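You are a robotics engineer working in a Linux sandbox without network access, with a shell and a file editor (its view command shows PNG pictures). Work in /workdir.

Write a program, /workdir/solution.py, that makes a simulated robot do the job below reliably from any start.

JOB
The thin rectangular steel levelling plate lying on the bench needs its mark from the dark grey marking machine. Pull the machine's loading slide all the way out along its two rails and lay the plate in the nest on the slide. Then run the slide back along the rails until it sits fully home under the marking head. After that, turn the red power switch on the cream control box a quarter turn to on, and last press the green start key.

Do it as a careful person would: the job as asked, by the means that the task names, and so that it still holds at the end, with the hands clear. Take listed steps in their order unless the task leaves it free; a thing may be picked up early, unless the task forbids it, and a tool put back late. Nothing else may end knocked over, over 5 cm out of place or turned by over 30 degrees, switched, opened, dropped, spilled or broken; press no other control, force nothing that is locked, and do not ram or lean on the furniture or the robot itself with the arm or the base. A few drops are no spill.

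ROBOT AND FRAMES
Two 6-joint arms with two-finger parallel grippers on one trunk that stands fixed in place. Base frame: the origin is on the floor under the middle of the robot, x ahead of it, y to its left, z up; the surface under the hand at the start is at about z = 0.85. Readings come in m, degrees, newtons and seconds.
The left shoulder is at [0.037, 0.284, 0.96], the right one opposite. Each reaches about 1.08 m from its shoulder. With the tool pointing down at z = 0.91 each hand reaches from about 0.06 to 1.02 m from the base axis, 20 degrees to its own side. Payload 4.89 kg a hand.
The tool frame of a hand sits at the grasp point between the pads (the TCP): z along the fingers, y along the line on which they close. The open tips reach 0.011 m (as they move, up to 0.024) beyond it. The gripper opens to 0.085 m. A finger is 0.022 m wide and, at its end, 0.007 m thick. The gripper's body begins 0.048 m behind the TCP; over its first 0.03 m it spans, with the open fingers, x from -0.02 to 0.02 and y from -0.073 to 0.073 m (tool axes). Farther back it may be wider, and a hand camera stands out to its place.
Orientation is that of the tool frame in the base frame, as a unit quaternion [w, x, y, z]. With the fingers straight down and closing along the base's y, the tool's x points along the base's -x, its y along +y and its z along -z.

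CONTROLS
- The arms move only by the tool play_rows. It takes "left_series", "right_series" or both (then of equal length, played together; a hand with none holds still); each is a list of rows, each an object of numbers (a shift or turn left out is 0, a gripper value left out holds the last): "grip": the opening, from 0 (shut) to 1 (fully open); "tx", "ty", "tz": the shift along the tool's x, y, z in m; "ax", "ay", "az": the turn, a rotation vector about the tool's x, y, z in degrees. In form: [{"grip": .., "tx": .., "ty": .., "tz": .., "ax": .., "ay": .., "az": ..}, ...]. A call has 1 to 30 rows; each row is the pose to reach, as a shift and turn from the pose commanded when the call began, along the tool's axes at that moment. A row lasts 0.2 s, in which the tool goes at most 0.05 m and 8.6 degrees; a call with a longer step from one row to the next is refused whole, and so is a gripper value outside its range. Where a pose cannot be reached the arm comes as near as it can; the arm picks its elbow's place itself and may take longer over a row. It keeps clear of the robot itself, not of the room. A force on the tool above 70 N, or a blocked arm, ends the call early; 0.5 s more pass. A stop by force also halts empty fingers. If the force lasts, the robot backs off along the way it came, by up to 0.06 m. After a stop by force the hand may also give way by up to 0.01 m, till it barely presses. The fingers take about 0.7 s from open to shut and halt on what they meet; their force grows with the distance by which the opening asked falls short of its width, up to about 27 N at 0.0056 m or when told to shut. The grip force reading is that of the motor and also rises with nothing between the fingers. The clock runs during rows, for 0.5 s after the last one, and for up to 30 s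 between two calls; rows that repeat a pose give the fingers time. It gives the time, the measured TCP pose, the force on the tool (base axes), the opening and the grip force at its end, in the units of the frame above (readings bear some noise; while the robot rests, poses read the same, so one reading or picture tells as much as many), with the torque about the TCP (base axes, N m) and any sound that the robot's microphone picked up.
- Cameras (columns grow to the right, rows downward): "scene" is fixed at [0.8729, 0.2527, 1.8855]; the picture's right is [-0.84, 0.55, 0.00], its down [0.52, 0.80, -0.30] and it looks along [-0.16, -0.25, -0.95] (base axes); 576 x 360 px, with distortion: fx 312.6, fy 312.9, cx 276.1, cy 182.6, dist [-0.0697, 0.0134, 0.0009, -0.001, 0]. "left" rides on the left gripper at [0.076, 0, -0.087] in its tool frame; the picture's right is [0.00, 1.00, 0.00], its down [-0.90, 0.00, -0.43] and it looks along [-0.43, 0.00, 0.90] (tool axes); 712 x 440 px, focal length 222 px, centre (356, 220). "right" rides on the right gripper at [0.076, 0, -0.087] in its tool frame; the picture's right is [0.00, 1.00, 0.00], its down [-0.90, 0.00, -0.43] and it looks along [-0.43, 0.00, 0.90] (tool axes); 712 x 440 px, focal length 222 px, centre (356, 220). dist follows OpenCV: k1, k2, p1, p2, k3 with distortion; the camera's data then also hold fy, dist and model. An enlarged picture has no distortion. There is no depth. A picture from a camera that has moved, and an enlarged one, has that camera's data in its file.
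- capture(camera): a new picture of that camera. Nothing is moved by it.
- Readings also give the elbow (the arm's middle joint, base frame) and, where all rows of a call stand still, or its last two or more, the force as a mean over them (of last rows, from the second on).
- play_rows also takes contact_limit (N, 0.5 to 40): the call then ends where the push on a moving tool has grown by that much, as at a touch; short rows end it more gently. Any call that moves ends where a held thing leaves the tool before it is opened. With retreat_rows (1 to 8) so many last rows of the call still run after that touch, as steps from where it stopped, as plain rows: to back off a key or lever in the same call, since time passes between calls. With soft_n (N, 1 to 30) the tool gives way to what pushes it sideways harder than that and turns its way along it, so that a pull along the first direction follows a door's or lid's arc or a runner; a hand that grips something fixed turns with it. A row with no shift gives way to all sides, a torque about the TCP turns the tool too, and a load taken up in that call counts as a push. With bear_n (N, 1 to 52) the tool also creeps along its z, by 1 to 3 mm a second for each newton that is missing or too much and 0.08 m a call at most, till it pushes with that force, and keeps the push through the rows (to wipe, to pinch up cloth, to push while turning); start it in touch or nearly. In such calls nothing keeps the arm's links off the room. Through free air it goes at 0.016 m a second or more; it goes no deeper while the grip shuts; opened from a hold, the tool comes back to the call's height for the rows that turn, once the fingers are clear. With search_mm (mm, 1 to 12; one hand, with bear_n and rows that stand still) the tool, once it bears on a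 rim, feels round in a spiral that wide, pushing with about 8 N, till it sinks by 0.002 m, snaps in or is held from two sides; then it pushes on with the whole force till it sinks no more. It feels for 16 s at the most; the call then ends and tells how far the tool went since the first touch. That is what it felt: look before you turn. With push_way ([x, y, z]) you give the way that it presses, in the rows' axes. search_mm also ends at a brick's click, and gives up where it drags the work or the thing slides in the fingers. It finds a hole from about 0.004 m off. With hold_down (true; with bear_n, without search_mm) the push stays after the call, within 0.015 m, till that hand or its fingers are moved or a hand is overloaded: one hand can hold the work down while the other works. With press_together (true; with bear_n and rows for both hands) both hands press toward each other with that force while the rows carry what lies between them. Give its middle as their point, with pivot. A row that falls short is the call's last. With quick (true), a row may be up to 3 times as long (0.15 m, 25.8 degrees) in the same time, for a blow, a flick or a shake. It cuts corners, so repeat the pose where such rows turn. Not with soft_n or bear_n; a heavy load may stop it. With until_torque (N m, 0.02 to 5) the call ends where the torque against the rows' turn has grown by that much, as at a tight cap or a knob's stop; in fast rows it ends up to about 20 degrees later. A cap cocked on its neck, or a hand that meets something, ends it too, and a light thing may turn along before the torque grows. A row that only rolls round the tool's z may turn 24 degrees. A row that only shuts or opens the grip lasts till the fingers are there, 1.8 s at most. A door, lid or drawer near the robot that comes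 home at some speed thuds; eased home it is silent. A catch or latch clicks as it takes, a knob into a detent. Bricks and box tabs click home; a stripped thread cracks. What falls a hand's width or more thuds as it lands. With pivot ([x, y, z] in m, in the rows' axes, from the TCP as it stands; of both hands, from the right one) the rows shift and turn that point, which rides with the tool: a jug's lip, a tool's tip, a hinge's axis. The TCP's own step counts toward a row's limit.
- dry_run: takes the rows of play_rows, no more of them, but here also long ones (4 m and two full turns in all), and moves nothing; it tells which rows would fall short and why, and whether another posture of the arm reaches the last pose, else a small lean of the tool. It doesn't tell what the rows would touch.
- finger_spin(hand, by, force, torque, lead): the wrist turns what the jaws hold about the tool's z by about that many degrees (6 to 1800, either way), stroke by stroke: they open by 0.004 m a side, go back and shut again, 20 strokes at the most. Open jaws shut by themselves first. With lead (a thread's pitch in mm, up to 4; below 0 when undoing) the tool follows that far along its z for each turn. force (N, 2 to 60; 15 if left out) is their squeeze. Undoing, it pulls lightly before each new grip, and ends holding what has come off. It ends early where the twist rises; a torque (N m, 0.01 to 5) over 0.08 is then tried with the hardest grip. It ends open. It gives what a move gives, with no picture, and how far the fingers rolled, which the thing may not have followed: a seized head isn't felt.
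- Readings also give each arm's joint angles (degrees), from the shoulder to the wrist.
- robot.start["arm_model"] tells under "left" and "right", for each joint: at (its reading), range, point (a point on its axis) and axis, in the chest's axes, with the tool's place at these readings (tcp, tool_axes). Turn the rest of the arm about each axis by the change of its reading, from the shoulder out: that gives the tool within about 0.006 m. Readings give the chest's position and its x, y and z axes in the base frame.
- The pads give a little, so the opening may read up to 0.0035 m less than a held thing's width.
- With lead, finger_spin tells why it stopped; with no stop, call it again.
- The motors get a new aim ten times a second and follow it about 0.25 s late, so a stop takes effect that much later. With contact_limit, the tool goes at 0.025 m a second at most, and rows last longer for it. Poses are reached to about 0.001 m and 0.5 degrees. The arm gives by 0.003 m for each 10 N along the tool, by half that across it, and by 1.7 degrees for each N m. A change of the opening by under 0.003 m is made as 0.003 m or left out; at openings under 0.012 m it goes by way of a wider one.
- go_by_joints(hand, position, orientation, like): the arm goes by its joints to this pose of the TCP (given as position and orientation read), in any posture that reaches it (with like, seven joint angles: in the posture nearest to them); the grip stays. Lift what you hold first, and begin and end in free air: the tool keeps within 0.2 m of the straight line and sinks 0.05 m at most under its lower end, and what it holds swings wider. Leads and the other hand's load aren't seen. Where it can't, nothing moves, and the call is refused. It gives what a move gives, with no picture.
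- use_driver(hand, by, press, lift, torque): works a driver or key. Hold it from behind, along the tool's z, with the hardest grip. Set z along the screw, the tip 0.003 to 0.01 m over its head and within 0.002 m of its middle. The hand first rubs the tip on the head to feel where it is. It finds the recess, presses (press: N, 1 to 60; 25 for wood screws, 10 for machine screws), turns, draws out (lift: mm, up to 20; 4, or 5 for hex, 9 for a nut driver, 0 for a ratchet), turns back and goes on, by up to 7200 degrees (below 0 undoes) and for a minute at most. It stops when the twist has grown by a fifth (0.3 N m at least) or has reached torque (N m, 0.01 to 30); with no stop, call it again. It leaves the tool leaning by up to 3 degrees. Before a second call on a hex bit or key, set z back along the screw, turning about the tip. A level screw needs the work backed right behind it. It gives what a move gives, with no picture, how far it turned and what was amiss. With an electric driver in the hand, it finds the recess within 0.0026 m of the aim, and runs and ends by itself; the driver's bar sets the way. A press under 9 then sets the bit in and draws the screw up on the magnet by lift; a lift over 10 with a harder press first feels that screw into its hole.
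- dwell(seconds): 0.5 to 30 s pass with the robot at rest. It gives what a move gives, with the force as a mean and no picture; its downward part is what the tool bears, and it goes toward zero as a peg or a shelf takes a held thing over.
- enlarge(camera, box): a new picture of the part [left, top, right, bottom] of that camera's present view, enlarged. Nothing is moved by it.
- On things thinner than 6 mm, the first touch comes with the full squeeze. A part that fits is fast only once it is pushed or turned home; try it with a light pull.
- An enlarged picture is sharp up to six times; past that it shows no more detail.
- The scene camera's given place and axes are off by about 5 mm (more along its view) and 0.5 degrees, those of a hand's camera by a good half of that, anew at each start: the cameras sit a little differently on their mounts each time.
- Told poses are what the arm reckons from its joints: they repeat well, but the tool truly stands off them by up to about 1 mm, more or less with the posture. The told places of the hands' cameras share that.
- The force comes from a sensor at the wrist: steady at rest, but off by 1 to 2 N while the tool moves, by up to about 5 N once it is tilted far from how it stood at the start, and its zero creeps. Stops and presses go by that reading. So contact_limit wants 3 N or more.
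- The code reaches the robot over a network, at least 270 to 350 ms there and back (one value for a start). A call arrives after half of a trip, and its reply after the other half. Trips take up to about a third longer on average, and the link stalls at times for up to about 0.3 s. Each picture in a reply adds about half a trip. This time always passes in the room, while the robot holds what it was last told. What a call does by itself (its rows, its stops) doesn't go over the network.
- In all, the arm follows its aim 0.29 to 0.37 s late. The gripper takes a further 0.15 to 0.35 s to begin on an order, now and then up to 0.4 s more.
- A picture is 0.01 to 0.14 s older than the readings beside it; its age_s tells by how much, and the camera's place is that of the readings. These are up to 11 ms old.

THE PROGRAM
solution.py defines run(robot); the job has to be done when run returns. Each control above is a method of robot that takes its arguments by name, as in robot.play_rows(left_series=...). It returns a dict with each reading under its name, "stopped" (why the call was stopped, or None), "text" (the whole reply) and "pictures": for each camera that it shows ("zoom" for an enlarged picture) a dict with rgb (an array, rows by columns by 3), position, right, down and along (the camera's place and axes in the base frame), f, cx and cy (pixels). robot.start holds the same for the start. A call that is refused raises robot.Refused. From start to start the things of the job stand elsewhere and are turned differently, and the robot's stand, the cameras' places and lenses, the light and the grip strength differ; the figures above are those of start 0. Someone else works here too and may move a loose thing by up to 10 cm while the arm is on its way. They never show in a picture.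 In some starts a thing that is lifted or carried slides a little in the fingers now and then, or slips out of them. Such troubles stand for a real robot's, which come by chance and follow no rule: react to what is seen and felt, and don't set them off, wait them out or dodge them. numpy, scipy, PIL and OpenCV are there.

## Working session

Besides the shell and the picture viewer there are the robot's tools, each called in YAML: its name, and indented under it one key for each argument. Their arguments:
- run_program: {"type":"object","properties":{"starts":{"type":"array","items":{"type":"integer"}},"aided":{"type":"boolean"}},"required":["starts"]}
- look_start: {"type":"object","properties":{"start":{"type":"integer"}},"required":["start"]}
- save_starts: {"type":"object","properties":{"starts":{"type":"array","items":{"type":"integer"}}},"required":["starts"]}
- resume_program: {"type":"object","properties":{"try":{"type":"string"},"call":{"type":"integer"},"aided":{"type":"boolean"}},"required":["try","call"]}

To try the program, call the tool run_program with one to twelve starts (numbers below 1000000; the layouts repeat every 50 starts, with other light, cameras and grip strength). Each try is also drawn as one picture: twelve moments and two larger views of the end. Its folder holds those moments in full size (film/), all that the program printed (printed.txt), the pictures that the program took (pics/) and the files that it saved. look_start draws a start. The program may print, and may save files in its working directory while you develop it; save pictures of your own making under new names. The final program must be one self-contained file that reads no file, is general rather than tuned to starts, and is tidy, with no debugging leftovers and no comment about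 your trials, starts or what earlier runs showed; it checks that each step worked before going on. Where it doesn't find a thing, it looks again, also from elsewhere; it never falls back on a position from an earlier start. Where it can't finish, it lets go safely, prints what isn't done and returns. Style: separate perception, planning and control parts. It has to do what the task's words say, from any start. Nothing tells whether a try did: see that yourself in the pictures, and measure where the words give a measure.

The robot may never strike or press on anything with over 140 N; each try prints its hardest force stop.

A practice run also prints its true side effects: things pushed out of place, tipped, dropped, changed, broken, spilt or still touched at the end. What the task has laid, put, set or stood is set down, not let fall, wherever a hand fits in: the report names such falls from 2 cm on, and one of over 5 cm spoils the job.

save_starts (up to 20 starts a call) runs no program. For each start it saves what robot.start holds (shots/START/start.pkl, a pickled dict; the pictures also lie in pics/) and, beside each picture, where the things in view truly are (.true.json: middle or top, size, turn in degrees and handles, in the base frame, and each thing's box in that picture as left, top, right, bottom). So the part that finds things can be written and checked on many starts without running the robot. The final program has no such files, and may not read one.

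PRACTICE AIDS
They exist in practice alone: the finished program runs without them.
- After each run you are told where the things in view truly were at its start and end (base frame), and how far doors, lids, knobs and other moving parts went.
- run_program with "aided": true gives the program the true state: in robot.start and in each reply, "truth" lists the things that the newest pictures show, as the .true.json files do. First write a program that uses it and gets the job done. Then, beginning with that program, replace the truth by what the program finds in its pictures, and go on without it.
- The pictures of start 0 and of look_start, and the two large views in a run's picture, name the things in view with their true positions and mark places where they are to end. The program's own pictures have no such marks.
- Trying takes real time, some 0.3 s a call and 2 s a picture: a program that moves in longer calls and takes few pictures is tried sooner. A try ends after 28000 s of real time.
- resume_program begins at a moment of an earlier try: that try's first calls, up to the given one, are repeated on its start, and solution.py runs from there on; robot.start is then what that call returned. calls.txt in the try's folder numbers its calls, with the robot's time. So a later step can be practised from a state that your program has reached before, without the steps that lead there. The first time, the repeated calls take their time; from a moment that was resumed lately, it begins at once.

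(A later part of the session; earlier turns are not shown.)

```bash
cd /workdir; ls; ls runs | tail -20; cat dev/build.sh; cat dev/brief.sh; wc -l src/*
```

```text
__pycache__
dev
pics
runs
shots
solution.py
src
start0
024_start105
024_start107
024_start112
024_start114
024_start116
024_start118
024_start119
024_start120
024_start122
025_start100
026_start121
026_start123
026_start124
026_start125
026_start126
026_start127
026_start128
026_start129
026_start158
026_start164
#!/bin/bash
cd /workdir
python3 - "$1" <<'P'
import glob,sys
s='\n\n\n'.join(open(f).read().strip('\n') for f in sorted(glob.glob('src/[a-d]_*.py')))+'\n'
if sys.argv[1]!='final': s+=open('dev/footer.py').read()
open('solution.py','w').write(s); compile(s,'solution.py','exec'); print(s.count('\n'),'lines')
P
#!/bin/bash
# brief log: only pictures, perception results, stops
grep -vE '^\s*(>assign|assign ->|\[[0-9]+\] [0-9.]+ [lr] [0-9]+r  )|look_at_nest|check_slide ->|read_panel ->' /workdir/runs/$1/trace.txt | sed -E 's/stopped in row ([0-9]+).*/STOP\1/; s/ T\[[^]]*\]//; s/ cpu [0-9.]+//; s/^ +//' | cut -c1-190
  150 src/a_head.py
  402 src/b_perception.py
  392 src/c_planning.py
  567 src/d_control.py
 1511 total
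```

```bash
cd /workdir; cat src/a_head.py src/c_planning.py
```

```text
"""Load the levelling plate into the dot-peen marker and start the marking.

The job: pull the slide out, lay the plate in its nest, run the slide home, turn the power
switch on, press the start key.

The file has four parts: the shapes of the things, perception, planning and control.
Lengths are in metres and angles in degrees. A pose is a 4 x 4 matrix, in the base frame
unless something else is said.
"""
from collections import namedtuple
from itertools import islice, pairwise, product

import cv2
import numpy as np
from scipy.ndimage import map_coordinates
from scipy.spatial.transform import Rotation

X, Y, Z = np.eye(3)


class Failure(Exception):
    """A step could not be done."""


def unit(vector):
    vector = np.asarray(vector, float)
    return vector / np.linalg.norm(vector, axis=-1, keepdims=True)


def make_pose(position=(0, 0, 0), rotation=np.eye(3)):
    pose = np.eye(4)
    pose[:3, :3], pose[:3, 3] = rotation, position
    return pose


def shift(x=0.0, y=0.0, z=0.0):
    return make_pose((x, y, z))


def turn(axis, angle):
    return make_pose(rotation=Rotation.from_rotvec(unit(axis) * angle, degrees=True).as_matrix())


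def from_twist(twist):
    """The pose that a shift and a rotation vector (six numbers) describe."""
    return make_pose(twist[:3], Rotation.from_rotvec(twist[3:], degrees=True).as_matrix())


def twist_between(start, end):
    """Shift and rotation vector from one pose to another, in the axes of the first."""
    step = np.linalg.inv(start) @ end
    return np.r_[step[:3, 3], Rotation.from_matrix(step[:3, :3]).as_rotvec(degrees=True)]


def transform(pose, points):
    return np.asarray(points, float) @ pose[:3, :3].T + pose[:3, 3]


def place_of(pose):
    return pose[:3, 3]


def heading_of(pose):
    return np.degrees(np.arctan2(pose[1, 0], pose[0, 0]))


def levelled(pose, height):
    """The pose laid flat at a height, with its place and heading kept."""
    return shift(*place_of(pose)[:2], height) @ turn(Z, heading_of(pose))


def around(pose, half_x, half_y, half_z=0.0):
    """The corners of a box around the origin of a pose."""
    return transform(pose, list(product((-half_x, half_x), (-half_y, half_y), (-half_z, half_z))))


def distance(pose, other):
    return np.linalg.norm(place_of(pose) - place_of(other))


# ======================================================================================
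# Shapes of the things
# ======================================================================================
# The machine frame has its origin on the bench top under the marking head; x runs along
# the rails away from the head, y towards the control box and z up.

BENCH_HEIGHT = 0.85
BENCH_FRONT, BENCH_END = 0.417, 0.42

PLATE_LENGTH, PLATE_WIDTH, PLATE_THICKNESS = 0.100, 0.050, 0.003
HOLE_OFFSET, HOLE_RADIUS = 0.025, 0.0088

SLIDE_TRAVEL = 0.170
NEST_HEIGHT = 0.050
FENCE_HEIGHT = 0.003
FENCES = ((0.024, 0.0317, -0.0342, 0.0342), (-0.0317, -0.024, -0.0342, 0.0342),
          (-0.0192, 0.0192, 0.054, 0.0616), (-0.0192, 0.0192, -0.0616, -0.054))
# The plate is a little wider than the room between the long fences. Laid off the middle by
# this much, it comes down on the nest's floor along one of them and leans on the other.
SEAT_OFFSET = 0.0025
HANDLE = np.array([0.079, 0.0, 0.050])
RAIL_END, RAIL_INNER, RAIL_OUTER, RAIL_HEIGHT = 0.190, 0.047, 0.056, 0.037

# The panel frame is parallel to the machine frame and lies where the switch's axis meets
# the front of the control box. Seen from the front, switch angles count clockwise from up.
PANEL_IN_MACHINE = shift(0.0705, 0.190, 0.066)
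PANEL_FRONT = make_pose(rotation=np.column_stack([Y, Z, X]))
LABEL_SIDE = 0.070
WING_FOOT, WING_TOP = 0.010, 0.0265
SWITCH_ON = 45.0
KEY_FACE = np.array([0.012, 0.140, 0.004])
KEY_RADIUS, KEY_TRAVEL = 0.012, 0.005
DISPLAY = (0.035, 0.105, 0.059, 0.077)

# Room to keep out of, as boxes (x from, x to, y from, y to, z from, z to).
FIXTURES = {
    "bench": (-0.3, BENCH_FRONT, -2.0, BENCH_END, -BENCH_HEIGHT, 0.0),
    "wall": (-1.0, -0.29, -2.0, 2.0, -BENCH_HEIGHT, 2.0),
    "base": (-0.2, 0.115, -0.11, 0.11, -0.1, 0.022),
    "left rail": (-0.065, RAIL_END + 0.003, -RAIL_OUTER, -RAIL_INNER, 0.006, RAIL_HEIGHT),
    "right rail": (-0.065, RAIL_END + 0.003, RAIL_INNER, RAIL_OUTER, 0.006, RAIL_HEIGHT),
    "column": (-0.2, -0.05, -0.045, 0.045, 0.0, 0.18),
    "head": (-0.2, 0.05, -0.06, 0.06, 0.17, 0.33),
    "stylus": (-0.008, 0.008, -0.008, 0.008, 0.095, 0.18),
    "control box": (-0.08, 0.072, 0.145, 0.375, -0.1, 0.17),
    "switch": (0.07, 0.096, 0.176, 0.204, 0.052, 0.080),
    "dial": (0.07, 0.096, 0.246, 0.274, 0.052, 0.080),
    "key": (0.07, 0.084, 0.315, 0.345, 0.055, 0.085),
    "feet of the other machines": (-0.3, 0.125, -2.0, -0.372, -0.1, 0.03),
    "fronts of the other machines": (-0.3, 0.105, -2.0, -0.54, 0.0, 0.2),
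    "other machines": (-0.3, 0.07, -2.0, -0.36, 0.0, 0.55),
    "stock for the other machines": (0.0, BENCH_FRONT, -2.0, -0.66, 0.0, 0.08),
}
SLIDE_PARTS = {
    "table": (-0.039, 0.041, -0.069, 0.069, 0.036, NEST_HEIGHT + FENCE_HEIGHT),
    "lip": (0.041, 0.050, -0.046, 0.046, 0.028, 0.063),
    "handle": (0.050, 0.086, -0.041, 0.041, 0.043, 0.057),
}
POST_RADIUS, POST_HEIGHT = 0.011, 0.060  # the copper electrodes that stand about

FULL_OPENING = 0.085
FINGER_HALF_WIDTH = 0.011


def tip_reach(opening):
    """How far the finger tips reach beyond the TCP; they swing forward as they close."""
    crank = 0.037 - (FULL_OPENING - opening) / 2
    return np.sqrt(0.0575 ** 2 - crank ** 2) - 0.033


# ======================================================================================
# Planning
# ======================================================================================

class Arm:
    """The kinematics of an arm with its elbow up. The right arm mirrors the left one."""

    SHOULDER = np.array([0.06, 0.42, 0.96])
    UPPER_ARM, FOREARM, WRIST_OFFSET, WRIST_LINK, TOOL = 0.425, 0.392, 0.134, 0.100, 0.2423
    LOWEST = np.array([-160, -85, 18, -55, 25, -168])
    HIGHEST = np.array([160, 100, 155, 260, 155, 168])

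    def __init__(self, side):
        self.mirror = np.array([1, 1 if side == "left" else -1, 1])

    @staticmethod
    def plane(swing):
        """Directions outward and sideways of the plane in which the arm bends."""
        return np.cos(swing) * X - np.sin(swing) * Y, np.sin(swing) * X + np.cos(swing) * Y

    @np.errstate(invalid="ignore")
    def solve(self, poses):
        """Six joint angles for each tool pose; NaN where it is out of reach."""
        def dot(a, b):
            return np.sum(a * b, axis=1, keepdims=True)

        x, z, tcp = (np.asarray(poses)[:, :3, i] * self.mirror for i in (0, 2, 3))
        ahead, left, up = np.hsplit(tcp - self.TOOL * z - self.SHOULDER, 3)
        radius = np.sqrt(ahead ** 2 + left ** 2 - self.WRIST_OFFSET ** 2)
        swing = -np.arctan2(left, ahead) - np.arctan2(self.WRIST_OFFSET, radius)
        outward, sideways = self.plane(swing)
        pitch = np.arctan2(-dot(z, Z), dot(z, outward))
        link = np.sin(pitch) * outward + np.cos(pitch) * Z
        radius, up = radius - self.WRIST_LINK * np.sin(pitch), up - self.WRIST_LINK * np.cos(pitch)
        a, b = self.UPPER_ARM, self.FOREARM
        elbow = np.arccos((radius ** 2 + up ** 2 - a * a - b * b) / (2 * a * b))
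        shoulder = np.arctan2(radius, up) - np.arctan2(b * np.sin(elbow), a + b * np.cos(elbow))
        roll = np.arctan2(dot(x, np.cross(z, link)), -dot(x, link))
        return np.degrees(np.hstack([swing, shoulder, elbow, shoulder + elbow - pitch + np.pi / 2,
                                     np.arccos(-dot(z, sideways)), roll]))

    def place(self, joints):
        """The tool poses at these joint angles, and the centres of spheres around the links."""
        def bearing(angle):
            return np.sin(angle) * outward + np.cos(angle) * Z

        swing, shoulder, elbow, bend, yaw, roll = np.hsplit(np.radians(joints), 6)
        outward, sideways = self.plane(swing)
        pitch = shoulder + elbow - bend + np.pi / 2
        upper, fore = self.UPPER_ARM * bearing(shoulder), self.FOREARM * bearing(shoulder + elbow)
        link, offset = bearing(pitch), -self.WRIST_OFFSET * sideways
        z = np.sin(yaw) * bearing(pitch + np.pi / 2) - np.cos(yaw) * sideways
        x = np.sin(roll) * np.cross(z, link) - np.cos(roll) * link
        wrist = self.SHOULDER + upper + fore + offset
        tcp = wrist + self.WRIST_LINK * link + self.TOOL * z

        poses = np.tile(np.eye(4), (len(joints), 1, 1))
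        x, z, tcp = x * self.mirror, z * self.mirror, tcp * self.mirror
        poses[:, :3] = np.stack([x, np.cross(z, x), z, tcp], axis=2)
        centres = [self.SHOULDER + share * upper + offset for share in (0.6, 0.8, 1)]
        centres += [self.SHOULDER + upper + share * fore for share in np.linspace(0, 1, 6)]
        centres += [wrist - offset / 2, wrist - 0.02 * link, wrist + 0.04 * link]
        return poses, np.stack(centres, axis=1) * self.mirror

    def within_limits(self, joints):
        return np.all((joints >= self.LOWEST) & (joints <= self.HIGHEST))


LINK_RADIUS = 0.062


def finger_spheres(opening):
    """Spheres (x, y, z, radius) around the fingers, in the tool frame."""
    half, tip = opening / 2, tip_reach(opening)
    sections = ((0.0035, 0.0035, 0.008), (0.005, 0.012, 0.006), (0.009, 0.025, 0.004),
                (0.013, 0.042, 0.002))
    return np.array([(x, side * (half + radius), tip - back, radius)
                     for radius, back, spread in sections
                     for side, x in product((1, -1), (-spread, 0, spread))])


def body_spheres(opening):
    """Spheres around the gripper's body, the camera and the wrist, in the tool frame."""
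    knuckles = [(0, side * y, z, radius) for side in (1, -1) for y, z, radius in
                ((0.3 * opening + 0.028, -0.058, 0.023), (0.045, -0.085, 0.03))]
    shaft = [(0, 0, -back, 0.05) for back in (0.095, 0.13, 0.165, 0.2)]
    return np.array(knuckles + shaft + [(0, 0, -0.255, LINK_RADIUS), (0.084, 0, -0.104, 0.036)])


def plate_spheres(pose):
    """Spheres along the rim of the plate, whose upper face has this pose."""
    radius = PLATE_THICKNESS / 2
    rim = np.concatenate([edge.points for edge in plate_edges(0.007)]) - radius * Z
    corners = around(shift(z=-radius), PLATE_LENGTH / 2, PLATE_WIDTH / 2)
    centres = transform(pose, np.vstack([rim, corners]))
    return np.column_stack([centres, np.full(len(centres), radius)])


class Room:
    """What stands in the way, as boxes in the machine frame."""

    def __init__(self, machine, travel, posts):
        self.machine, self.travel, self.posts = machine, travel, posts
        self.boxes = dict(FIXTURES)
        for name, box in SLIDE_PARTS.items():
            self.boxes[name] = np.add(box, (travel, travel, 0, 0, 0, 0))
        half = POST_RADIUS + 0.005
        for number, (x, y) in enumerate(posts):
            self.boxes[f"post {number}"] = (x - half, x + half, y - half, y + half, 0, POST_HEIGHT)

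    @property
    def nest(self):
        return self.machine @ shift(self.travel, 0, NEST_HEIGHT)

    def with_slide_at(self, travel):
        return Room(self.machine, travel, self.posts)

    def gap(self, centres, radii, without=()):
        """The least gap between any of the spheres and any box."""
        boxes = np.array([box for name, box in self.boxes.items() if name not in without])
        local = transform(np.linalg.inv(self.machine), centres)[..., None, :]
        outside = np.maximum(np.maximum(boxes[:, ::2] - local, local - boxes[:, 1::2]), 0)
        return np.min(np.sqrt(np.sum(outside ** 2, axis=-1).min(axis=-1)) - radii)

    def gap_along(self, poses, spheres, without=()):
        """The least gap of spheres that ride along with the poses."""
        centres = np.einsum("nij,sj->nsi", poses[:, :3, :3], spheres[:, :3]) + poses[:, None, :3, 3]
        return self.gap(centres, spheres[:, 3], without)


DEGREES_PER_METRE = 150  # a path may turn by this much in place of going a metre


def effort(start, end):
    twist = twist_between(start, end)
    return max(np.linalg.norm(twist[:3]), np.linalg.norm(twist[3:]) / DEGREES_PER_METRE)


def straight(start, end, stride):
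    """Poses along a straight line, both ends included."""
    shares = np.linspace(0, 1, int(effort(start, end) / stride) + 2)
    twist = twist_between(start, end)
    steps = np.tile(np.eye(4), (len(shares), 1, 1))
    steps[:, :3, :3] = Rotation.from_rotvec(np.outer(shares, twist[3:]), degrees=True).as_matrix()
    steps[:, :3, 3] = np.outer(shares, twist[:3])
    return start @ steps


def sweep(arm, start, end, stride):
    """The poses that the tool passes as the joints go evenly from one set of angles to another."""
    samples = arm.place(np.linspace(start, end, 9))[0]
    longest = max(effort(*pair) for pair in pairwise(samples))
    return arm.place(np.linspace(start, end, int(8.5 * longest / stride) + 2))[0]


def pointing(point, azimuth=0.0, lean=0.0, roll=0.0):
    """The tool at a point with its fingers down and its wrist leaning towards `azimuth`.

    Without roll, the camera is on that side too.
    """
    return shift(*point) @ turn(Z, azimuth) @ turn(Y, lean) @ turn(X, 180) @ turn(Z, roll)


def by_tip(opening, corner=0.0):
    """From the end of the fingers, or one of its corners (+1 or -1 along x), to the TCP."""
    return shift(-corner * FINGER_HALF_WIDTH, 0, -tip_reach(opening))


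def raised(pose, height):
    return shift(z=height) @ pose


# A stroke is a row of tool poses joined by straight lines. It begins in free air; only the
# fingers may come near the things named in `touching`.
Stroke = namedtuple("Stroke", "poses opening touching", defaults=(FULL_OPENING, ()))

WORK_GAP, TRANSIT_GAP = 0.003, 0.02
HANDLE_OPENING, SWITCH_OPENING, DRAG_OPENING = 0.024, 0.024, 0.016
PICK_OPENINGS, RELEASE_OPENING = (0.070, 0.062), 0.056
PICK_HOVER, CARRY_HEIGHT, PLACE_HOVER = 0.05, 0.015, 0.012
FINGER_PLAY = 0.001  # how far the finger tips go before the plate under them follows
ON_SLIDE = ("table", "lip")


def seat_in(nest, side=1):
    """The plate's upper face as it is let go over the nest, level on top of the fences."""
    return nest @ shift(side * SEAT_OFFSET, 0, FENCE_HEIGHT + PLATE_THICKNESS) @ turn(Z, 90)


def is_seated(plate, nest, slack=0.0):
    """Whether one long side of the plate and both its ends lie inside their fences."""
    across, along, _ = np.abs(transform(np.linalg.inv(nest), place_of(plate)))
    turned = abs((heading_of(plate) - heading_of(nest)) % 180 - 90)
    least = 0.0013 + FENCES[0][3] * np.radians(turned)
    return least - slack < across < 0.004 + slack and along < 0.0032 + slack and turned < 2


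def nearest_seat(plate, nest):
    """The seat that the plate can slide to: at the front fence only if it has dropped in there."""
    across = transform(np.linalg.inv(nest), place_of(plate))[0]
    seat = levelled(seat_in(nest, -1 if across < -0.001 else 1), place_of(plate)[2])
    return min(both_ways(seat), key=lambda face: effort(face, plate))


def is_on_bench(plate):
    return place_of(plate)[2] < BENCH_HEIGHT + NEST_HEIGHT / 2


def both_ways(plate):
    return plate, plate @ turn(Z, 180)


class Planner:
    """Finds motions of one arm from the pose it has now. Gives None where there is none."""

    def __init__(self, arm, room, pose):
        self.arm, self.room, self.pose = arm, room, pose
        self.joints = arm.solve([pose])[0]

    def clearance(self, poses, opening, touching=()):
        joints = self.arm.solve(poses)
        if np.isnan(joints).any() or np.any(np.abs(np.diff(joints, axis=0)) > 30):
            return -np.inf
        return min(self.room.gap(self.arm.place(joints)[1], LINK_RADIUS),
                   self.room.gap_along(poses, body_spheres(opening)),
                   self.room.gap_along(poses, finger_spheres(opening), touching))

    def allows(self, stroke, gap=WORK_GAP):
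        if not self.arm.within_limits(self.arm.solve(stroke.poses)):
            return False
        legs = [straight(*pair, 0.008) for pair in pairwise(stroke.poses)]
        path = np.concatenate([stroke.poses[:1], *legs])
        return self.clearance(path, stroke.opening, stroke.touching) > gap

    def joint_travel(self, stroke):
        return np.nan_to_num(np.abs(self.arm.solve(stroke.poses[:1]) - self.joints).max(), nan=999)

    def choose(self, groups, gap=WORK_GAP):
        """From the first group that has a possible stroke, the one that is nearest to hand."""
        strokes = (stroke for group in groups for stroke in sorted(group, key=self.joint_travel))
        return next((stroke for stroke in strokes if self.allows(stroke, gap)), None)

    def route(self, goal, opening, stride):
        """Legs of a way through free air; where need be the arm rises or folds on the way."""
        start, end = self.joints, self.arm.solve([goal])[0]
        gap = min(TRANSIT_GAP, *(self.clearance(pose[None], opening) for pose in (self.pose, goal)))
        rise, fold = np.array([0, -1, 0, -1, 0, 0]), np.array([0, -0.7, 1, 0.3, 0, 0])
        for up, back in sorted(product((0, 4, 8, 15, 25, 35), (0, 8, 20, 35)), key=sum):
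            first, last = (np.clip(joints + up * rise + back * fold, Arm.LOWEST, Arm.HIGHEST)
                           for joints in (start, end))
            for via in ([first], [last], [first, last]) if up + back else ([],):
                legs = list(pairwise([start, *via, end]))
                if all(self.clearance(sweep(self.arm, *leg, 0.012), opening) > gap - 0.001
                       for leg in legs):
                    return [sweep(self.arm, *leg, stride) for leg in legs]
        return None

    def viewpoint(self, frame, azimuths, leans, standoff):
        """A pose with the origin of a frame in front of the open fingers."""
        def stroke(azimuth, lean):
            return Stroke([frame @ pointing((0, 0, 0), azimuth, lean) @ shift(z=-standoff)])

        return self.choose(([stroke(azimuth, lean) for azimuth in azimuths] for lean in leans),
                           TRANSIT_GAP)

    def move_slide(self, travel):
        """Come down on the handle with a finger behind its bar, take it along, and leave."""
        def stroke(lean, roll):
            first, last = (self.room.machine @ shift(x=x) @ pointing(HANDLE, 0, lean, roll)
                           @ shift(z=-0.012) for x in (self.room.travel, travel))
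            above = shift(z=-0.05)
            return Stroke([first @ above, first, last, last @ above],
                          HANDLE_OPENING, tuple(SLIDE_PARTS))

        return self.choose([stroke(lean, 90), stroke(lean, -90)] for lean in (28, 36, 20, 45))

    def place(self, hold, nest):
        """Bring down the plate, which has the pose `hold` in the tool frame, into the nest."""
        poses = [seat @ np.linalg.inv(hold) for seat in both_ways(seat_in(nest))]
        strokes = [Stroke([raised(pose, PLACE_HOVER), pose, raised(pose, PICK_HOVER)],
                          RELEASE_OPENING, ON_SLIDE) for pose in poses]
        return [stroke for stroke in sorted(strokes, key=self.joint_travel) if self.allows(stroke)]

    def grasps(self):
        """The most upright ways to take the plate across its width that let it reach the nest."""
        for lean in (0, 12, 24):
            grasps = [pointing((offset, 0, -PLATE_THICKNESS), 0, tilt)
                      @ by_tip(PLATE_WIDTH, np.sign(tilt))
                      for offset, tilt in product((0, 0.012, -0.012), sorted({lean, -lean}))]
            grasps = [grasp for grasp in grasps if self.place(np.linalg.inv(grasp), self.room.nest)]
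            if grasps:
                return grasps
        return []

    def pick(self, plate, grasps=None, gap=WORK_GAP):
        """Come down over the plate with a finger at each long side, so that it can be carried."""
        for grasp, opening in product(grasps or self.grasps(), PICK_OPENINGS):
            strokes = [Stroke([raised(face @ grasp, PICK_HOVER), face @ grasp], opening, ("bench",))
                       for face in both_ways(plate)]
            for stroke in sorted(strokes, key=self.joint_travel):
                holder = Planner(self.arm, self.room, stroke.poses[1])
                if self.allows(stroke, gap) and holder.carry(np.linalg.inv(grasp)):
                    return stroke
        return None

    def carry(self, hold):
        """A way for the held plate to just over the nest, low over the bench where that is free."""
        nest, lifted = self.room.nest, raised(self.pose, CARRY_HEIGHT)
        low = place_of(lifted @ hold)[2] - place_of(nest)[2]
        high = POST_HEIGHT + 0.02 - NEST_HEIGHT
        near_side = np.sign(transform(np.linalg.inv(nest), place_of(lifted))[1]) or 1
        goals = [stroke.poses[0] for stroke in self.place(hold, nest)]

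        def station(goal, x, y, z):
            return shift(*transform(nest, (x, y, z)) - place_of(goal @ hold)) @ goal

        ways = []
        if low < 0:
            for side, corner, goal in product((near_side, -near_side), (0, 0.14), goals):
                gate = (0, side * 0.14)
                level = place_of(goal @ hold)[2] - place_of(nest)[2]
                ways.append([lifted, station(goal, corner, gate[1], low), station(goal, *gate, low),
                             station(goal, *gate, level), goal])
        for goal in goals:
            ways.append([raised(lifted, max(high - low, 0)), station(goal, 0, 0, high), goal])
        for way in ways:
            path = np.concatenate([straight(*pair, 0.008) for pair in pairwise(way)])
            if (self.allows(Stroke(way, PLATE_WIDTH, ON_SLIDE[1:]))
                    and self.room.gap_along(path, plate_spheres(hold)) > WORK_GAP):
                return way
        return None

    def shove(self, plate, target):
        """Press the finger tips on the plate and slide it to another level pose."""
        touching = ("bench",) if is_on_bench(plate) else ON_SLIDE
        overshoot = FINGER_PLAY * unit(place_of(target) - place_of(plate))
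        motion = shift(*overshoot) @ target @ np.linalg.inv(plate)

        def stroke(offset, azimuth, lean):
            tips = plate @ pointing((offset, 0, 0), azimuth, lean)
            first = tips @ by_tip(DRAG_OPENING, np.sign(lean))
            last = motion @ first
            return Stroke([raised(first, PICK_HOVER), first, last, raised(last, PICK_HOVER)],
                          DRAG_OPENING, touching)

        offsets, leans = (0, 0.012, -0.012, 0.04, -0.04), (0, 20, 35, 48)
        return self.choose([stroke(offset, azimuth, lean) for azimuth in range(0, 360, 30)]
                           for offset, lean in product(offsets, leans))

    def drag_clear(self, plate, picker):
        """The shortest drag over the bench to a place where the planner `picker` can pick it."""
        grasps = picker.grasps()[:1]
        if not grasps:
            return None
        rim = plate_spheres(np.eye(4))
        rails = ("bench", "left rail", "right rail")
        room_now = self.room.gap_along(plate[None], rim, rails)
        for length, bearing in product(np.arange(0.03, 0.31, 0.03), np.radians(range(0, 360, 20))):
            target = shift(length * np.cos(bearing), length * np.sin(bearing)) @ plate
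            x, y, _ = transform(np.linalg.inv(self.room.machine), place_of(target))
            spare = shift(*0.015 * unit(place_of(plate) - place_of(target))) @ target
            if (x < BENCH_FRONT - 0.045 and y < BENCH_END - 0.045
                    and picker.pick(target, grasps, 0.012) and picker.pick(spare, grasps)
                    and self.room.gap_along(straight(plate, target, 0.008), rim, rails)
                    > min(0.006, room_now - 0.001)):
                stroke = self.shove(plate, target)
                if stroke:
                    return stroke
        return None

    def turn_switch(self, panel, angle):
        """Take the switch's wing with the corners of the fingers and roll about its axis."""
        def stroke(lean):
            grasp = pointing((WING_FOOT + 0.003, 0, 0), 0, lean) @ by_tip(SWITCH_OPENING, -1)
            end = SWITCH_ON + 3
            arc = [panel @ turn(-X, step) @ grasp
                   for step in np.linspace(angle, end, int(abs(end - angle) / 4) + 2)]
            away = shift(*0.04 * panel[:3, 0])
            return Stroke([away @ arc[0], *arc, away @ arc[-1]], SWITCH_OPENING, ("switch",))

        return self.choose([stroke(lean)] for lean in (45, 52, 38))

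    def press_key(self, panel, key):
        """Push the key in with a corner of the shut fingers."""
        def stroke(lean, roll):
            touch = turn(X, roll) @ pointing((0, 0, 0), 0, lean) @ by_tip(0, -1)
            poses = [panel @ shift(*key + out * X) @ touch for out in (0.04, 0.008, -KEY_TRAVEL)]
            return Stroke(poses, 0.0, ("key", "control box"))

        return self.choose([stroke(lean, roll)] for roll in (0, 25, -25) for lean in (45, 55, 35))
```

```bash
cd /workdir; cat src/d_control.py
```

```text
# ======================================================================================
# Control
# ======================================================================================

FAST, STEADY, SLOW, CREEP = 0.035, 0.018, 0.006, 0.002  # metres a row
ROW_KEYS = ("tx", "ty", "tz", "ax", "ay", "az")
PUSH_FORCES = (10, 20, 30, 40)
TIP_PRESS = 0.002  # the arm gives by this much under a push of about 5 N


class Hand:
    """One arm with its gripper and its camera."""

    def __init__(self, robot, side):
        self.robot, self.side, self.arm = robot, side, Arm(side)
        self.bias = np.zeros(3)  # between the tool's readings and the camera's
        self.read(robot.start)
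        self.camera = View(robot.start["pictures"][side])
        self.mount = np.linalg.inv(self.pose) @ self.camera.told
        self.correction = None
        self.rest = pointing(self.arm.mirror * (0.42, 0.38, 1.22), 180)

    def read(self, reply):
        w, x, y, z = reply[f"{self.side}_orientation"]
        self.pose = make_pose(reply[f"{self.side}_position"] + self.bias,
                              Rotation.from_quat([x, y, z, w]).as_matrix())
        self.width = reply[f"{self.side}_grip_width"]
        self.stopped = reply["stopped"]
        self.clicked = "click" in "".join(reply["text"].split("heard:")[1:])

    def play(self, rows, **options):
        self.read(self.robot.play_rows(**{f"{self.side}_series": rows}, **options))

    def follow(self, poses, **options):
        """Pass through the poses. Tells whether the last one was played without a stop."""
        for part in np.array_split(poses, (len(poses) + 23) // 24):
            rows = [dict(zip(ROW_KEYS, twist_between(self.pose, pose).tolist())) for pose in part]
            self.play(rows, **options)
            if self.stopped:
                return False
        return True

    def move(self, goal, stride=STEADY, **options):
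        return self.follow(straight(self.pose, goal, stride)[1:], **options)

    def reach(self, goal, stride=STEADY):
        """Go straight to a pose in free air."""
        if not self.move(goal, stride) or distance(self.pose, goal) > 0.006:
            raise Failure(f"the {self.side} arm did not reach its aim: {self.stopped}")

    def settle_on(self, goal):
        """Go to a pose near by as exactly as the joints allow, unless the arm is stopped."""
        for _ in range(4):
            if not self.move(goal, SLOW):
                return
            error = twist_between(self.pose, goal)
            if abs(error[1]) < 0.0003 and np.linalg.norm(error[:3]) < 0.001:
                return

    def touches(self, goal, force):
        """Creep towards a pose. Tells whether something was met on the way."""
        return not self.move(goal, CREEP, contact_limit=force)

    def set_opening(self, width):
        if abs(width - self.width) > 0.001:
            self.play([{"grip": float(np.clip(width / FULL_OPENING, 0, 1))}])

    def holds(self, width, tolerance):
        return abs(self.width - width) < tolerance

    def look(self, points=None):
        """A picture of the hand's camera, enlarged to the points if there are any."""
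        correction = np.eye(4) if self.correction is None else self.correction
        if points is None:
            picture = self.robot.capture(camera=self.side)["pictures"][self.side]
        else:
            box = self.camera.box_around(points, self.pose @ self.mount @ correction)
            picture = self.robot.enlarge(camera=self.side, box=box)["pictures"]["zoom"]
        view = View(picture, correction)
        change = place_of(view.told) - place_of(self.pose @ self.mount)
        self.bias = self.bias + change
        self.pose = shift(*change) @ self.pose
        return view


class Job:
    """The steps of the job. One hand works at a time, and the other one rests."""

    def __init__(self, robot):
        self.robot = robot
        self.hands = [Hand(robot, "left"), Hand(robot, "right")]
        self.room = None
        self.slide_out = False
        self.plate = None  # where the plate was last seen or felt
        self.panel = self.key = None

    # ---- moving about

    @property
    def hand(self):
        return self.hands[0]

    def planner(self, hand=None, room=None):
        hand = hand or self.hand
        return Planner(hand.arm, room or self.room, hand.pose)

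    def go(self, goal, opening=FULL_OPENING):
        """Take the working hand through free air to a pose, and open it as asked."""
        hand = self.hand
        if opening < hand.width:
            hand.set_opening(opening)
        legs = self.planner().route(goal, hand.width, FAST)
        if legs is None:
            raise Failure(f"no free way for the {hand.side} arm")
        for leg in legs:
            if not hand.follow(leg[1:]):
                raise Failure(f"the {hand.side} arm was stopped: {hand.stopped}")
        if effort(hand.pose, goal) > 0.008:
            hand.reach(goal)
        hand.set_opening(opening)

    def assign(self, plan, *arguments):
        """The stroke that a planner's method finds for a hand, which then works; or None."""
        for hand in self.hands:
            stroke = plan(self.planner(hand), *arguments)
            if stroke:
                if hand is not self.hand:
                    self.go(self.hand.rest)
                    self.hands.reverse()
                if hand.correction is None:
                    self.calibrate()
                return stroke
        return None

    def begin(self, purpose, plan, *arguments):
        """Assign a stroke and go to its first pose."""
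        stroke = self.assign(plan, *arguments)
        if stroke is None:
            raise Failure(f"neither arm has room to {purpose}")
        self.go(stroke.poses[0], stroke.opening)
        return stroke

    def take_viewpoint(self, frame, azimuths, leans, standoff):
        """Bring a hand's camera to look at the origin of a frame. Tells whether one could."""
        stroke = self.assign(Planner.viewpoint, frame, azimuths, leans, standoff)
        if stroke:
            self.go(stroke.poses[0])
        return stroke is not None

    def calibrate(self):
        """Measure the mount of the working hand's camera, with bare bench behind the fingers."""
        hand = self.hand
        for y in (0.12, -0.05, 0.28, -0.2):
            spot = self.room.machine @ shift(0.3, y)
            stroke = self.planner().viewpoint(spot, (90, -90), (0, 20), 0.13)
            if stroke:
                self.go(stroke.poses[0])
                hand.correction = calibrate_mount(hand.look(around(hand.pose, 0.03, 0.06, 0.03)),
                                                  hand.mount)
                if hand.correction is not None:
                    return
        hand.correction = np.eye(4)

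    # ---- finding things

    def scene_view(self, points=None, wide=None):
        if points is None:
            return View(self.robot.capture(camera="scene")["pictures"]["scene"])
        reply = self.robot.enlarge(camera="scene", box=wide.box_around(points))
        return View(reply["pictures"]["zoom"])

    def nest_from_afar(self):
        """The rough pose of the nest, by the scene camera or else by one of the hands."""
        wide = self.scene_view()
        for guess in nest_candidates(wide):
            near = self.scene_view(around(guess, 0.09, 0.09), wide)
            nest = locate_nest(near, guess, (0.01, 0.01), enough=0.4)
            if nest is not None:
                return nest, wide
        for hand in self.hands:
            hand.reach(hand.rest @ turn(Y, -35), FAST)
            wide = hand.look()
            for guess in nest_candidates(wide):
                near = hand.look(around(guess, 0.09, 0.09))
                nest = locate_nest(near, guess, (0.02, 0.02))
                if nest is not None:
                    return nest, wide
            hand.reach(hand.rest, FAST)
        raise Failure("the marking machine is not to be seen")

    def nest_views(self, margin):
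        """Views of the nest from near by, one side after the other."""
        if self.room.travel < SLIDE_TRAVEL / 2:
            sides, leans, standoff = ((0,), (20,), (-20,)), (40, 50), 0.18
        else:
            sides, leans, standoff = ((90, -90), (0,), (45, -45)), (0, 15, 30), 0.08
        nest = self.room.nest
        for azimuths in sides:
            if self.take_viewpoint(nest, azimuths, leans, standoff):
                yield self.hand.look(around(nest, 0.04 + margin, 0.07 + margin))
                yield self.hand.look()

    def find_nest(self, margin):
        """The nest near where it should be, or else anywhere along the rails; and its view."""
        half_size = (margin, margin)
        for view in self.nest_views(margin):
            nest = locate_nest(view, self.room.nest, half_size)
            if nest is not None:
                return nest, view
            half_size = (SLIDE_TRAVEL, margin)
        raise Failure("the nest is not to be seen")

    def refine_nest(self, view):
        """The nest of the resting slide as a view shows it, though the plate may hide a part."""
        nest = locate_nest(view, self.room.nest, (0.003, 0.003), enough=0.35)
        return self.room.nest if nest is None else levelled(nest, place_of(nest)[2])

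    def check_slide(self):
        """Look where the slide stands."""
        nest, view = self.find_nest(0.015)
        travel = transform(np.linalg.inv(self.room.machine), place_of(nest))[0]
        self.room = self.room.with_slide_at(travel)
        return nest, view

    def plate_from_afar(self, view):
        bench = self.room.machine @ shift(0.25, -0.15, PLATE_THICKNESS)
        return locate_plate(view, bench, (0.2, 0.56), 0.0025, hole=0)

    def places_to_look(self):
        """Where the plate was, then where the scene camera sees it, then all along the bench."""
        if self.plate is not None:
            yield self.plate
        self.go(self.hand.rest)
        glimpse = self.plate_from_afar(self.scene_view())
        if glimpse is not None:
            yield glimpse
        if not self.slide_out:
            for x, y in product((0.3, 0.2), (-0.15, -0.42, 0.1, 0.3)):
                yield self.room.machine @ shift(x, y)

    def note_posts(self, view, spot):
        """Replace what is known of the electrodes near a spot by what a view shows."""
        middle = transform(np.linalg.inv(self.room.machine), place_of(spot))[:2]
        seen = [post for post in locate_posts(view, self.room.machine)
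                if np.linalg.norm(post - middle) < 0.25]
        kept = [post for post in self.room.posts
                if all(np.linalg.norm(post - other) > 0.04 for other in seen)]
        self.room = Room(self.room.machine, self.room.travel, seen + kept)

    def find_plate(self):
        """The pose of the plate's upper face on the bench, or None."""
        for spot in self.places_to_look():
            spot = shift(*place_of(spot)[:2], BENCH_HEIGHT + PLATE_THICKNESS)
            if not self.take_viewpoint(spot, range(0, 360, 30), (0, 15, 30, 45), 0.18):
                continue
            view = self.hand.look()
            self.note_posts(view, spot)
            plate = locate_plate(view, spot, (0.2, 0.2), 0.0015)
            if plate is not None:
                self.plate = levelled(plate, place_of(spot)[2])
                return self.plate
        return None

    def confirm(self, plate):
        """The plate as the working hand sees it now, if it still lies there; else None."""
        return confirm_plate(self.hand.look(around(plate, 0.075, 0.05)), plate)

    def find_plate_on_slide(self):
        """The pose of the plate on the drawn slide, or None; and the nest in the same picture."""
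        for view in islice(self.nest_views(0.015), 4):
            nest = self.refine_nest(view)
            plate = locate_plate_on_slide(view, nest)
            if plate is not None:
                return levelled(plate, place_of(plate)[2]), nest
        return None, self.room.nest

    def read_panel(self):
        """The panel's pose, the switch's angle, the key's place, and whether the power is on."""
        guess = self.room.machine @ PANEL_IN_MACHINE
        middle = guess @ shift(0, 0.07, 0.005)
        for azimuths, standoff in (((0,), 0.09), ((12, -12), 0.11), ((0,), 0.15)):
            if not self.take_viewpoint(middle, azimuths, (45, 55), standoff):
                continue
            view = self.hand.look(around(guess @ shift(0, 0.06, 0.02), 0, 0.115, 0.065))
            panel = locate_panel(view, guess)
            if panel is None:
                continue
            key = locate_key(view, panel)
            angle = switch_angle(self.hand.look(around(panel, WING_TOP, 0.02, 0.02)), panel)
            if key is not None and angle is not None:
                return panel, angle, key, display_is_lit(view, panel)
        raise Failure("the controls are not to be seen")

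    # ---- the slide

    def move_slide(self, travel):
        """Take the slide by its handle to one end of the rails. Tells whether it got there."""
        stroke = self.begin("work the slide", Planner.move_slide, travel)
        hand, (above, first, last, _) = self.hand, stroke.poses
        way = self.room.machine[:3, 0] * np.sign(travel - self.room.travel)
        hand.reach(first @ shift(z=-0.022))
        arrived = False
        if not hand.touches(first, 10):
            hand.set_opening(0)
            if hand.holds(0.012, 0.005):
                last = shift(*place_of(hand.pose) - place_of(first)) @ last
                arrived = self.run_to_stop(last, way, catch=travel == 0)
                moved_by = (place_of(hand.pose) - place_of(last)) @ self.room.machine[:3, 0]
                self.room = self.room.with_slide_at(travel + moved_by)
            hand.set_opening(HANDLE_OPENING)
        hand.reach(hand.pose @ shift(z=-0.05))
        return arrived

    def run_to_stop(self, end, way, catch):
        """Move the held slide to near its stop, then feel for it, pushing harder as needed."""
        hand = self.hand
        if distance(hand.pose, end) > 0.012 and not hand.move(shift(*-0.01 * way) @ end, 0.012):
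            return False
        short = np.inf
        for force in PUSH_FORCES:
            hand.touches(shift(*(0.004 + force * 0.0003) * way) @ end, force)
            before, short = short, (place_of(end) - place_of(hand.pose)) @ way
            if hand.clicked if catch else short < 0.005 and before - short < 0.001:
                break
        return short < 0.005

    def pull_slide_out(self):
        for _ in range(3):
            arrived = self.move_slide(SLIDE_TRAVEL)
            self.check_slide()
            if arrived and self.room.travel > SLIDE_TRAVEL - 0.005:
                self.slide_out = True
                return
        raise Failure("the slide does not come all the way out")

    def push_slide_home(self):
        """Gives the nest under the head and the view of it."""
        self.slide_out = False
        for _ in range(3):
            arrived = self.move_slide(0)
            nest, view = self.check_slide()
            if arrived and self.room.travel < 0.003:
                return nest, view
        raise Failure("the slide does not go home")

    # ---- the plate

    def slide_plate(self, stroke):
        """Press on the plate and take it along. Gives the motion that it should have made."""
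        hand, (above, first, last, _) = self.hand, stroke.poses
        self.go(above, stroke.opening)
        hand.reach(raised(first, 0.01))
        if hand.touches(raised(first, -0.006), 4):
            down = (hand.pose[:3, :3].T @ -Z).tolist()
            goal = raised(last, place_of(hand.pose)[2] - place_of(first)[2])
            hand.move(goal, 0.008, bear_n=5, push_way=down)
        motion = levelled(hand.pose @ np.linalg.inv(first), 0)
        hand.reach(raised(hand.pose, PICK_HOVER))
        return motion

    def pick_plate(self, plate, stroke):
        """Take hold of the plate. Gives its pose in the tool frame, or None."""
        hand = self.hand
        self.go(stroke.poses[0], stroke.opening)
        seen = self.confirm(plate)
        if seen is None:
            return None
        seen = levelled(seen, place_of(plate)[2])
        grasp = seen @ np.linalg.inv(plate) @ stroke.poses[1]
        descent = stroke._replace(poses=[hand.pose, raised(grasp, 0.02), grasp])
        if not self.planner().allows(descent, gap=0):
            return None

        # The open fingers feel for the bench, twice if the touch comes early. Their tips swing
        # forward as they shut, and must end up pressing on the bench to catch the thin edge.
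        swing = tip_reach(PLATE_WIDTH) - tip_reach(stroke.opening)
        hand.reach(raised(grasp, 0.02))
        hand.reach(raised(grasp, 0.007))
        for _ in range(2):
            hand.touches(raised(grasp, -swing - 0.004), 4)
            ground = place_of(hand.pose)[2] + swing - place_of(grasp)[2]
            if ground < 0.0012:
                break
        if ground < 0.0025:
            hand.move(raised(grasp, ground - TIP_PRESS), CREEP)
            hand.set_opening(0)
            if hand.holds(PLATE_WIDTH, 0.004) and self.confirm(seen) is not None:
                return np.linalg.inv(grasp) @ seen
            hand.set_opening(stroke.opening)
        hand.reach(raised(hand.pose, PICK_HOVER))
        return None

    def carry_plate(self, hold):
        """Bring the held plate over the nest. Tells whether it is still held."""
        hand, way = self.hand, self.planner().carry(hold)
        if way is None:
            raise Failure("no free way for the plate")
        path = np.concatenate([straight(*pair, STEADY)[1:] for pair in pairwise(way)])
        if hand.move(way[0]) and hand.follow(path):
            return hand.holds(PLATE_WIDTH, 0.005)
        self.set_down()
        return False

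    def set_down(self):
        """If the plate is in the fingers, lower it on to what lies under it and let go."""
        hand = self.hand
        if hand.holds(PLATE_WIDTH, 0.004):
            hand.touches(raised(hand.pose, -0.09), 4)
            hand.set_opening(RELEASE_OPENING)

    def lay_plate(self, hold):
        """Line the held plate up with the nest in one picture, set it down and let go."""
        hand = self.hand
        view = hand.look(around(self.room.nest, 0.05, 0.075, 0.01))
        plate = locate_held_plate(view, hand.pose @ hold)
        plate = hand.pose @ hold if plate is None else plate
        seat = min(both_ways(seat_in(self.refine_nest(view))), key=lambda face: effort(face, plate))
        hand.settle_on(raised(seat @ np.linalg.inv(plate) @ hand.pose, 0.004))
        self.set_down()

    def make_room(self, plate):
        """Drag the plate clear if it lies where it can't be picked. Tells whether it did lie so."""
        drawn = self.room if self.slide_out else self.room.with_slide_at(SLIDE_TRAVEL)
        pickers = [self.planner(hand, drawn) for hand in self.hands]
        if any(picker.pick(plate) for picker in pickers):
            return False
        for picker in pickers:
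            if stroke := self.assign(Planner.drag_clear, plate, picker):
                self.plate = self.slide_plate(stroke) @ plate
                return True
        if not self.slide_out:
            raise Failure("the plate lies where the fingers can't get at it")
        self.push_slide_home()
        return True

    def transfer_plate(self, plate):
        """Take the plate from the bench to the nest. Tells whether it got on to the slide."""
        stroke = self.assign(Planner.pick, plate)
        hold = self.pick_plate(plate, stroke) if stroke else None
        if hold is None:
            return False
        if self.carry_plate(hold):
            self.lay_plate(hold)
        self.plate = self.hand.pose @ hold
        self.hand.reach(raised(self.hand.pose, PICK_HOVER))
        return distance(self.plate, self.room.nest) < 0.11 and not is_on_bench(self.plate)

    def seat_plate(self):
        """Look at the plate on the slide and nudge it into its seat. Tells whether it is there."""
        for nudges_left in (5, 4, 3, 2, 1, 0):
            plate, nest = self.find_plate_on_slide()
            if plate is None:
                return False
            if is_seated(plate, nest, 0 if nudges_left > 2 else 0.0012):
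                return True
            stroke = self.assign(Planner.shove, plate, nearest_seat(plate, nest))
            if not stroke or not nudges_left:
                raise Failure("the plate does not settle in the nest")
            self.slide_plate(stroke)
            self.check_slide()

    # ---- the steps

    def survey(self):
        for hand in self.hands:
            rise = max(place_of(hand.rest)[2] - place_of(hand.pose)[2], 0)
            hand.reach(raised(hand.pose, rise), FAST)
            hand.reach(hand.rest, FAST)
        nest, wide = self.nest_from_afar()
        machine = levelled(nest, BENCH_HEIGHT)
        self.room = Room(machine, 0.0, locate_posts(wide, machine))
        self.plate = self.plate_from_afar(wide)
        nest, _ = self.find_nest(0.03)
        self.room = Room(levelled(nest, BENCH_HEIGHT), 0.0, self.room.posts)

    def load_plate(self):
        for _ in range(16):
            plate = self.find_plate()
            if plate is None:
                if not self.slide_out:
                    raise Failure("the plate is not to be seen")
                if self.seat_plate():
                    return
                self.push_slide_home()
            elif not self.make_room(plate):
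                if not self.slide_out:
                    self.pull_slide_out()
                if self.transfer_plate(plate) and self.seat_plate():
                    return
        raise Failure("the plate does not get into the nest")

    def run_in(self):
        """Run the slide home; if the plate isn't then seen in its seat, have a closer look."""
        nest, view = self.push_slide_home()
        if not nest_is_loaded(view, nest):
            self.pull_slide_out()
            if not self.seat_plate():
                self.load_plate()
            self.push_slide_home()

    def switch_on(self):
        for turns_left in (3, 2, 1, 0):
            panel, angle, self.key, lit = self.read_panel()
            if lit and angle > SWITCH_ON - 8:
                self.panel = panel
                return
            if not turns_left:
                raise Failure("the switch does not turn to on")
            stroke = self.begin("turn the switch", Planner.turn_switch, panel, angle)
            hand, arc = self.hand, stroke.poses[1:-1]
            outward = panel[:3, 0]
            hand.reach(shift(*0.02 * outward) @ arc[0])
            if not hand.touches(arc[0], 8):
                hand.set_opening(0)
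                if hand.holds(0.014, 0.01):
                    hand.follow(np.array(arc[1:]), until_torque=1.0)
                hand.set_opening(SWITCH_OPENING + 0.004)
            hand.reach(shift(*0.04 * outward) @ hand.pose)

    def press_start(self):
        stroke = self.begin("press the key", Planner.press_key, self.panel, self.key)
        hand, (away, before, pressed) = self.hand, stroke.poses
        inward = -self.panel[:3, 0]
        hand.reach(before)
        for force in PUSH_FORCES:
            hand.touches(shift(*(0.003 + force * 0.0003) * inward) @ pressed, force)
            clicked = hand.clicked
            hand.reach(before)
            if clicked:
                hand.reach(away)
                return
        raise Failure("the start key does not click")

    def let_go(self):
        """After a failure: set down what the hand holds, open it and draw it back."""
        hand = self.hand
        self.set_down()
        hand.set_opening(hand.width + 0.008)
        hand.touches(hand.pose @ shift(z=-0.04), 15)

    def withdraw(self):
        if self.room is not None:
            self.go(self.hand.rest)


def run(robot):
    job = Job(robot)
    steps = [("find the marking machine", job.survey),
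             ("pull the slide out and lay the plate in the nest", job.load_plate),
             ("run the slide home", job.run_in),
             ("turn the power switch on", job.switch_on),
             ("press the start key", job.press_start),
             ("draw the hands back", job.withdraw)]
    troubles = (Failure, robot.Refused, ValueError)
    for number, (_, step) in enumerate(steps):
        try:
            step()
        except troubles as trouble:
            print(f"Stopped, because {trouble}.")
            print("Not done:", "; ".join(name for name, _ in steps[number:]))
            try:
                job.let_go()
                job.withdraw()
            except troubles as further_trouble:
                print(f"The hand stays where it is, because {further_trouble}.")
            return
    print("The plate is loaded, the power is on and the start key has been pressed.")
```

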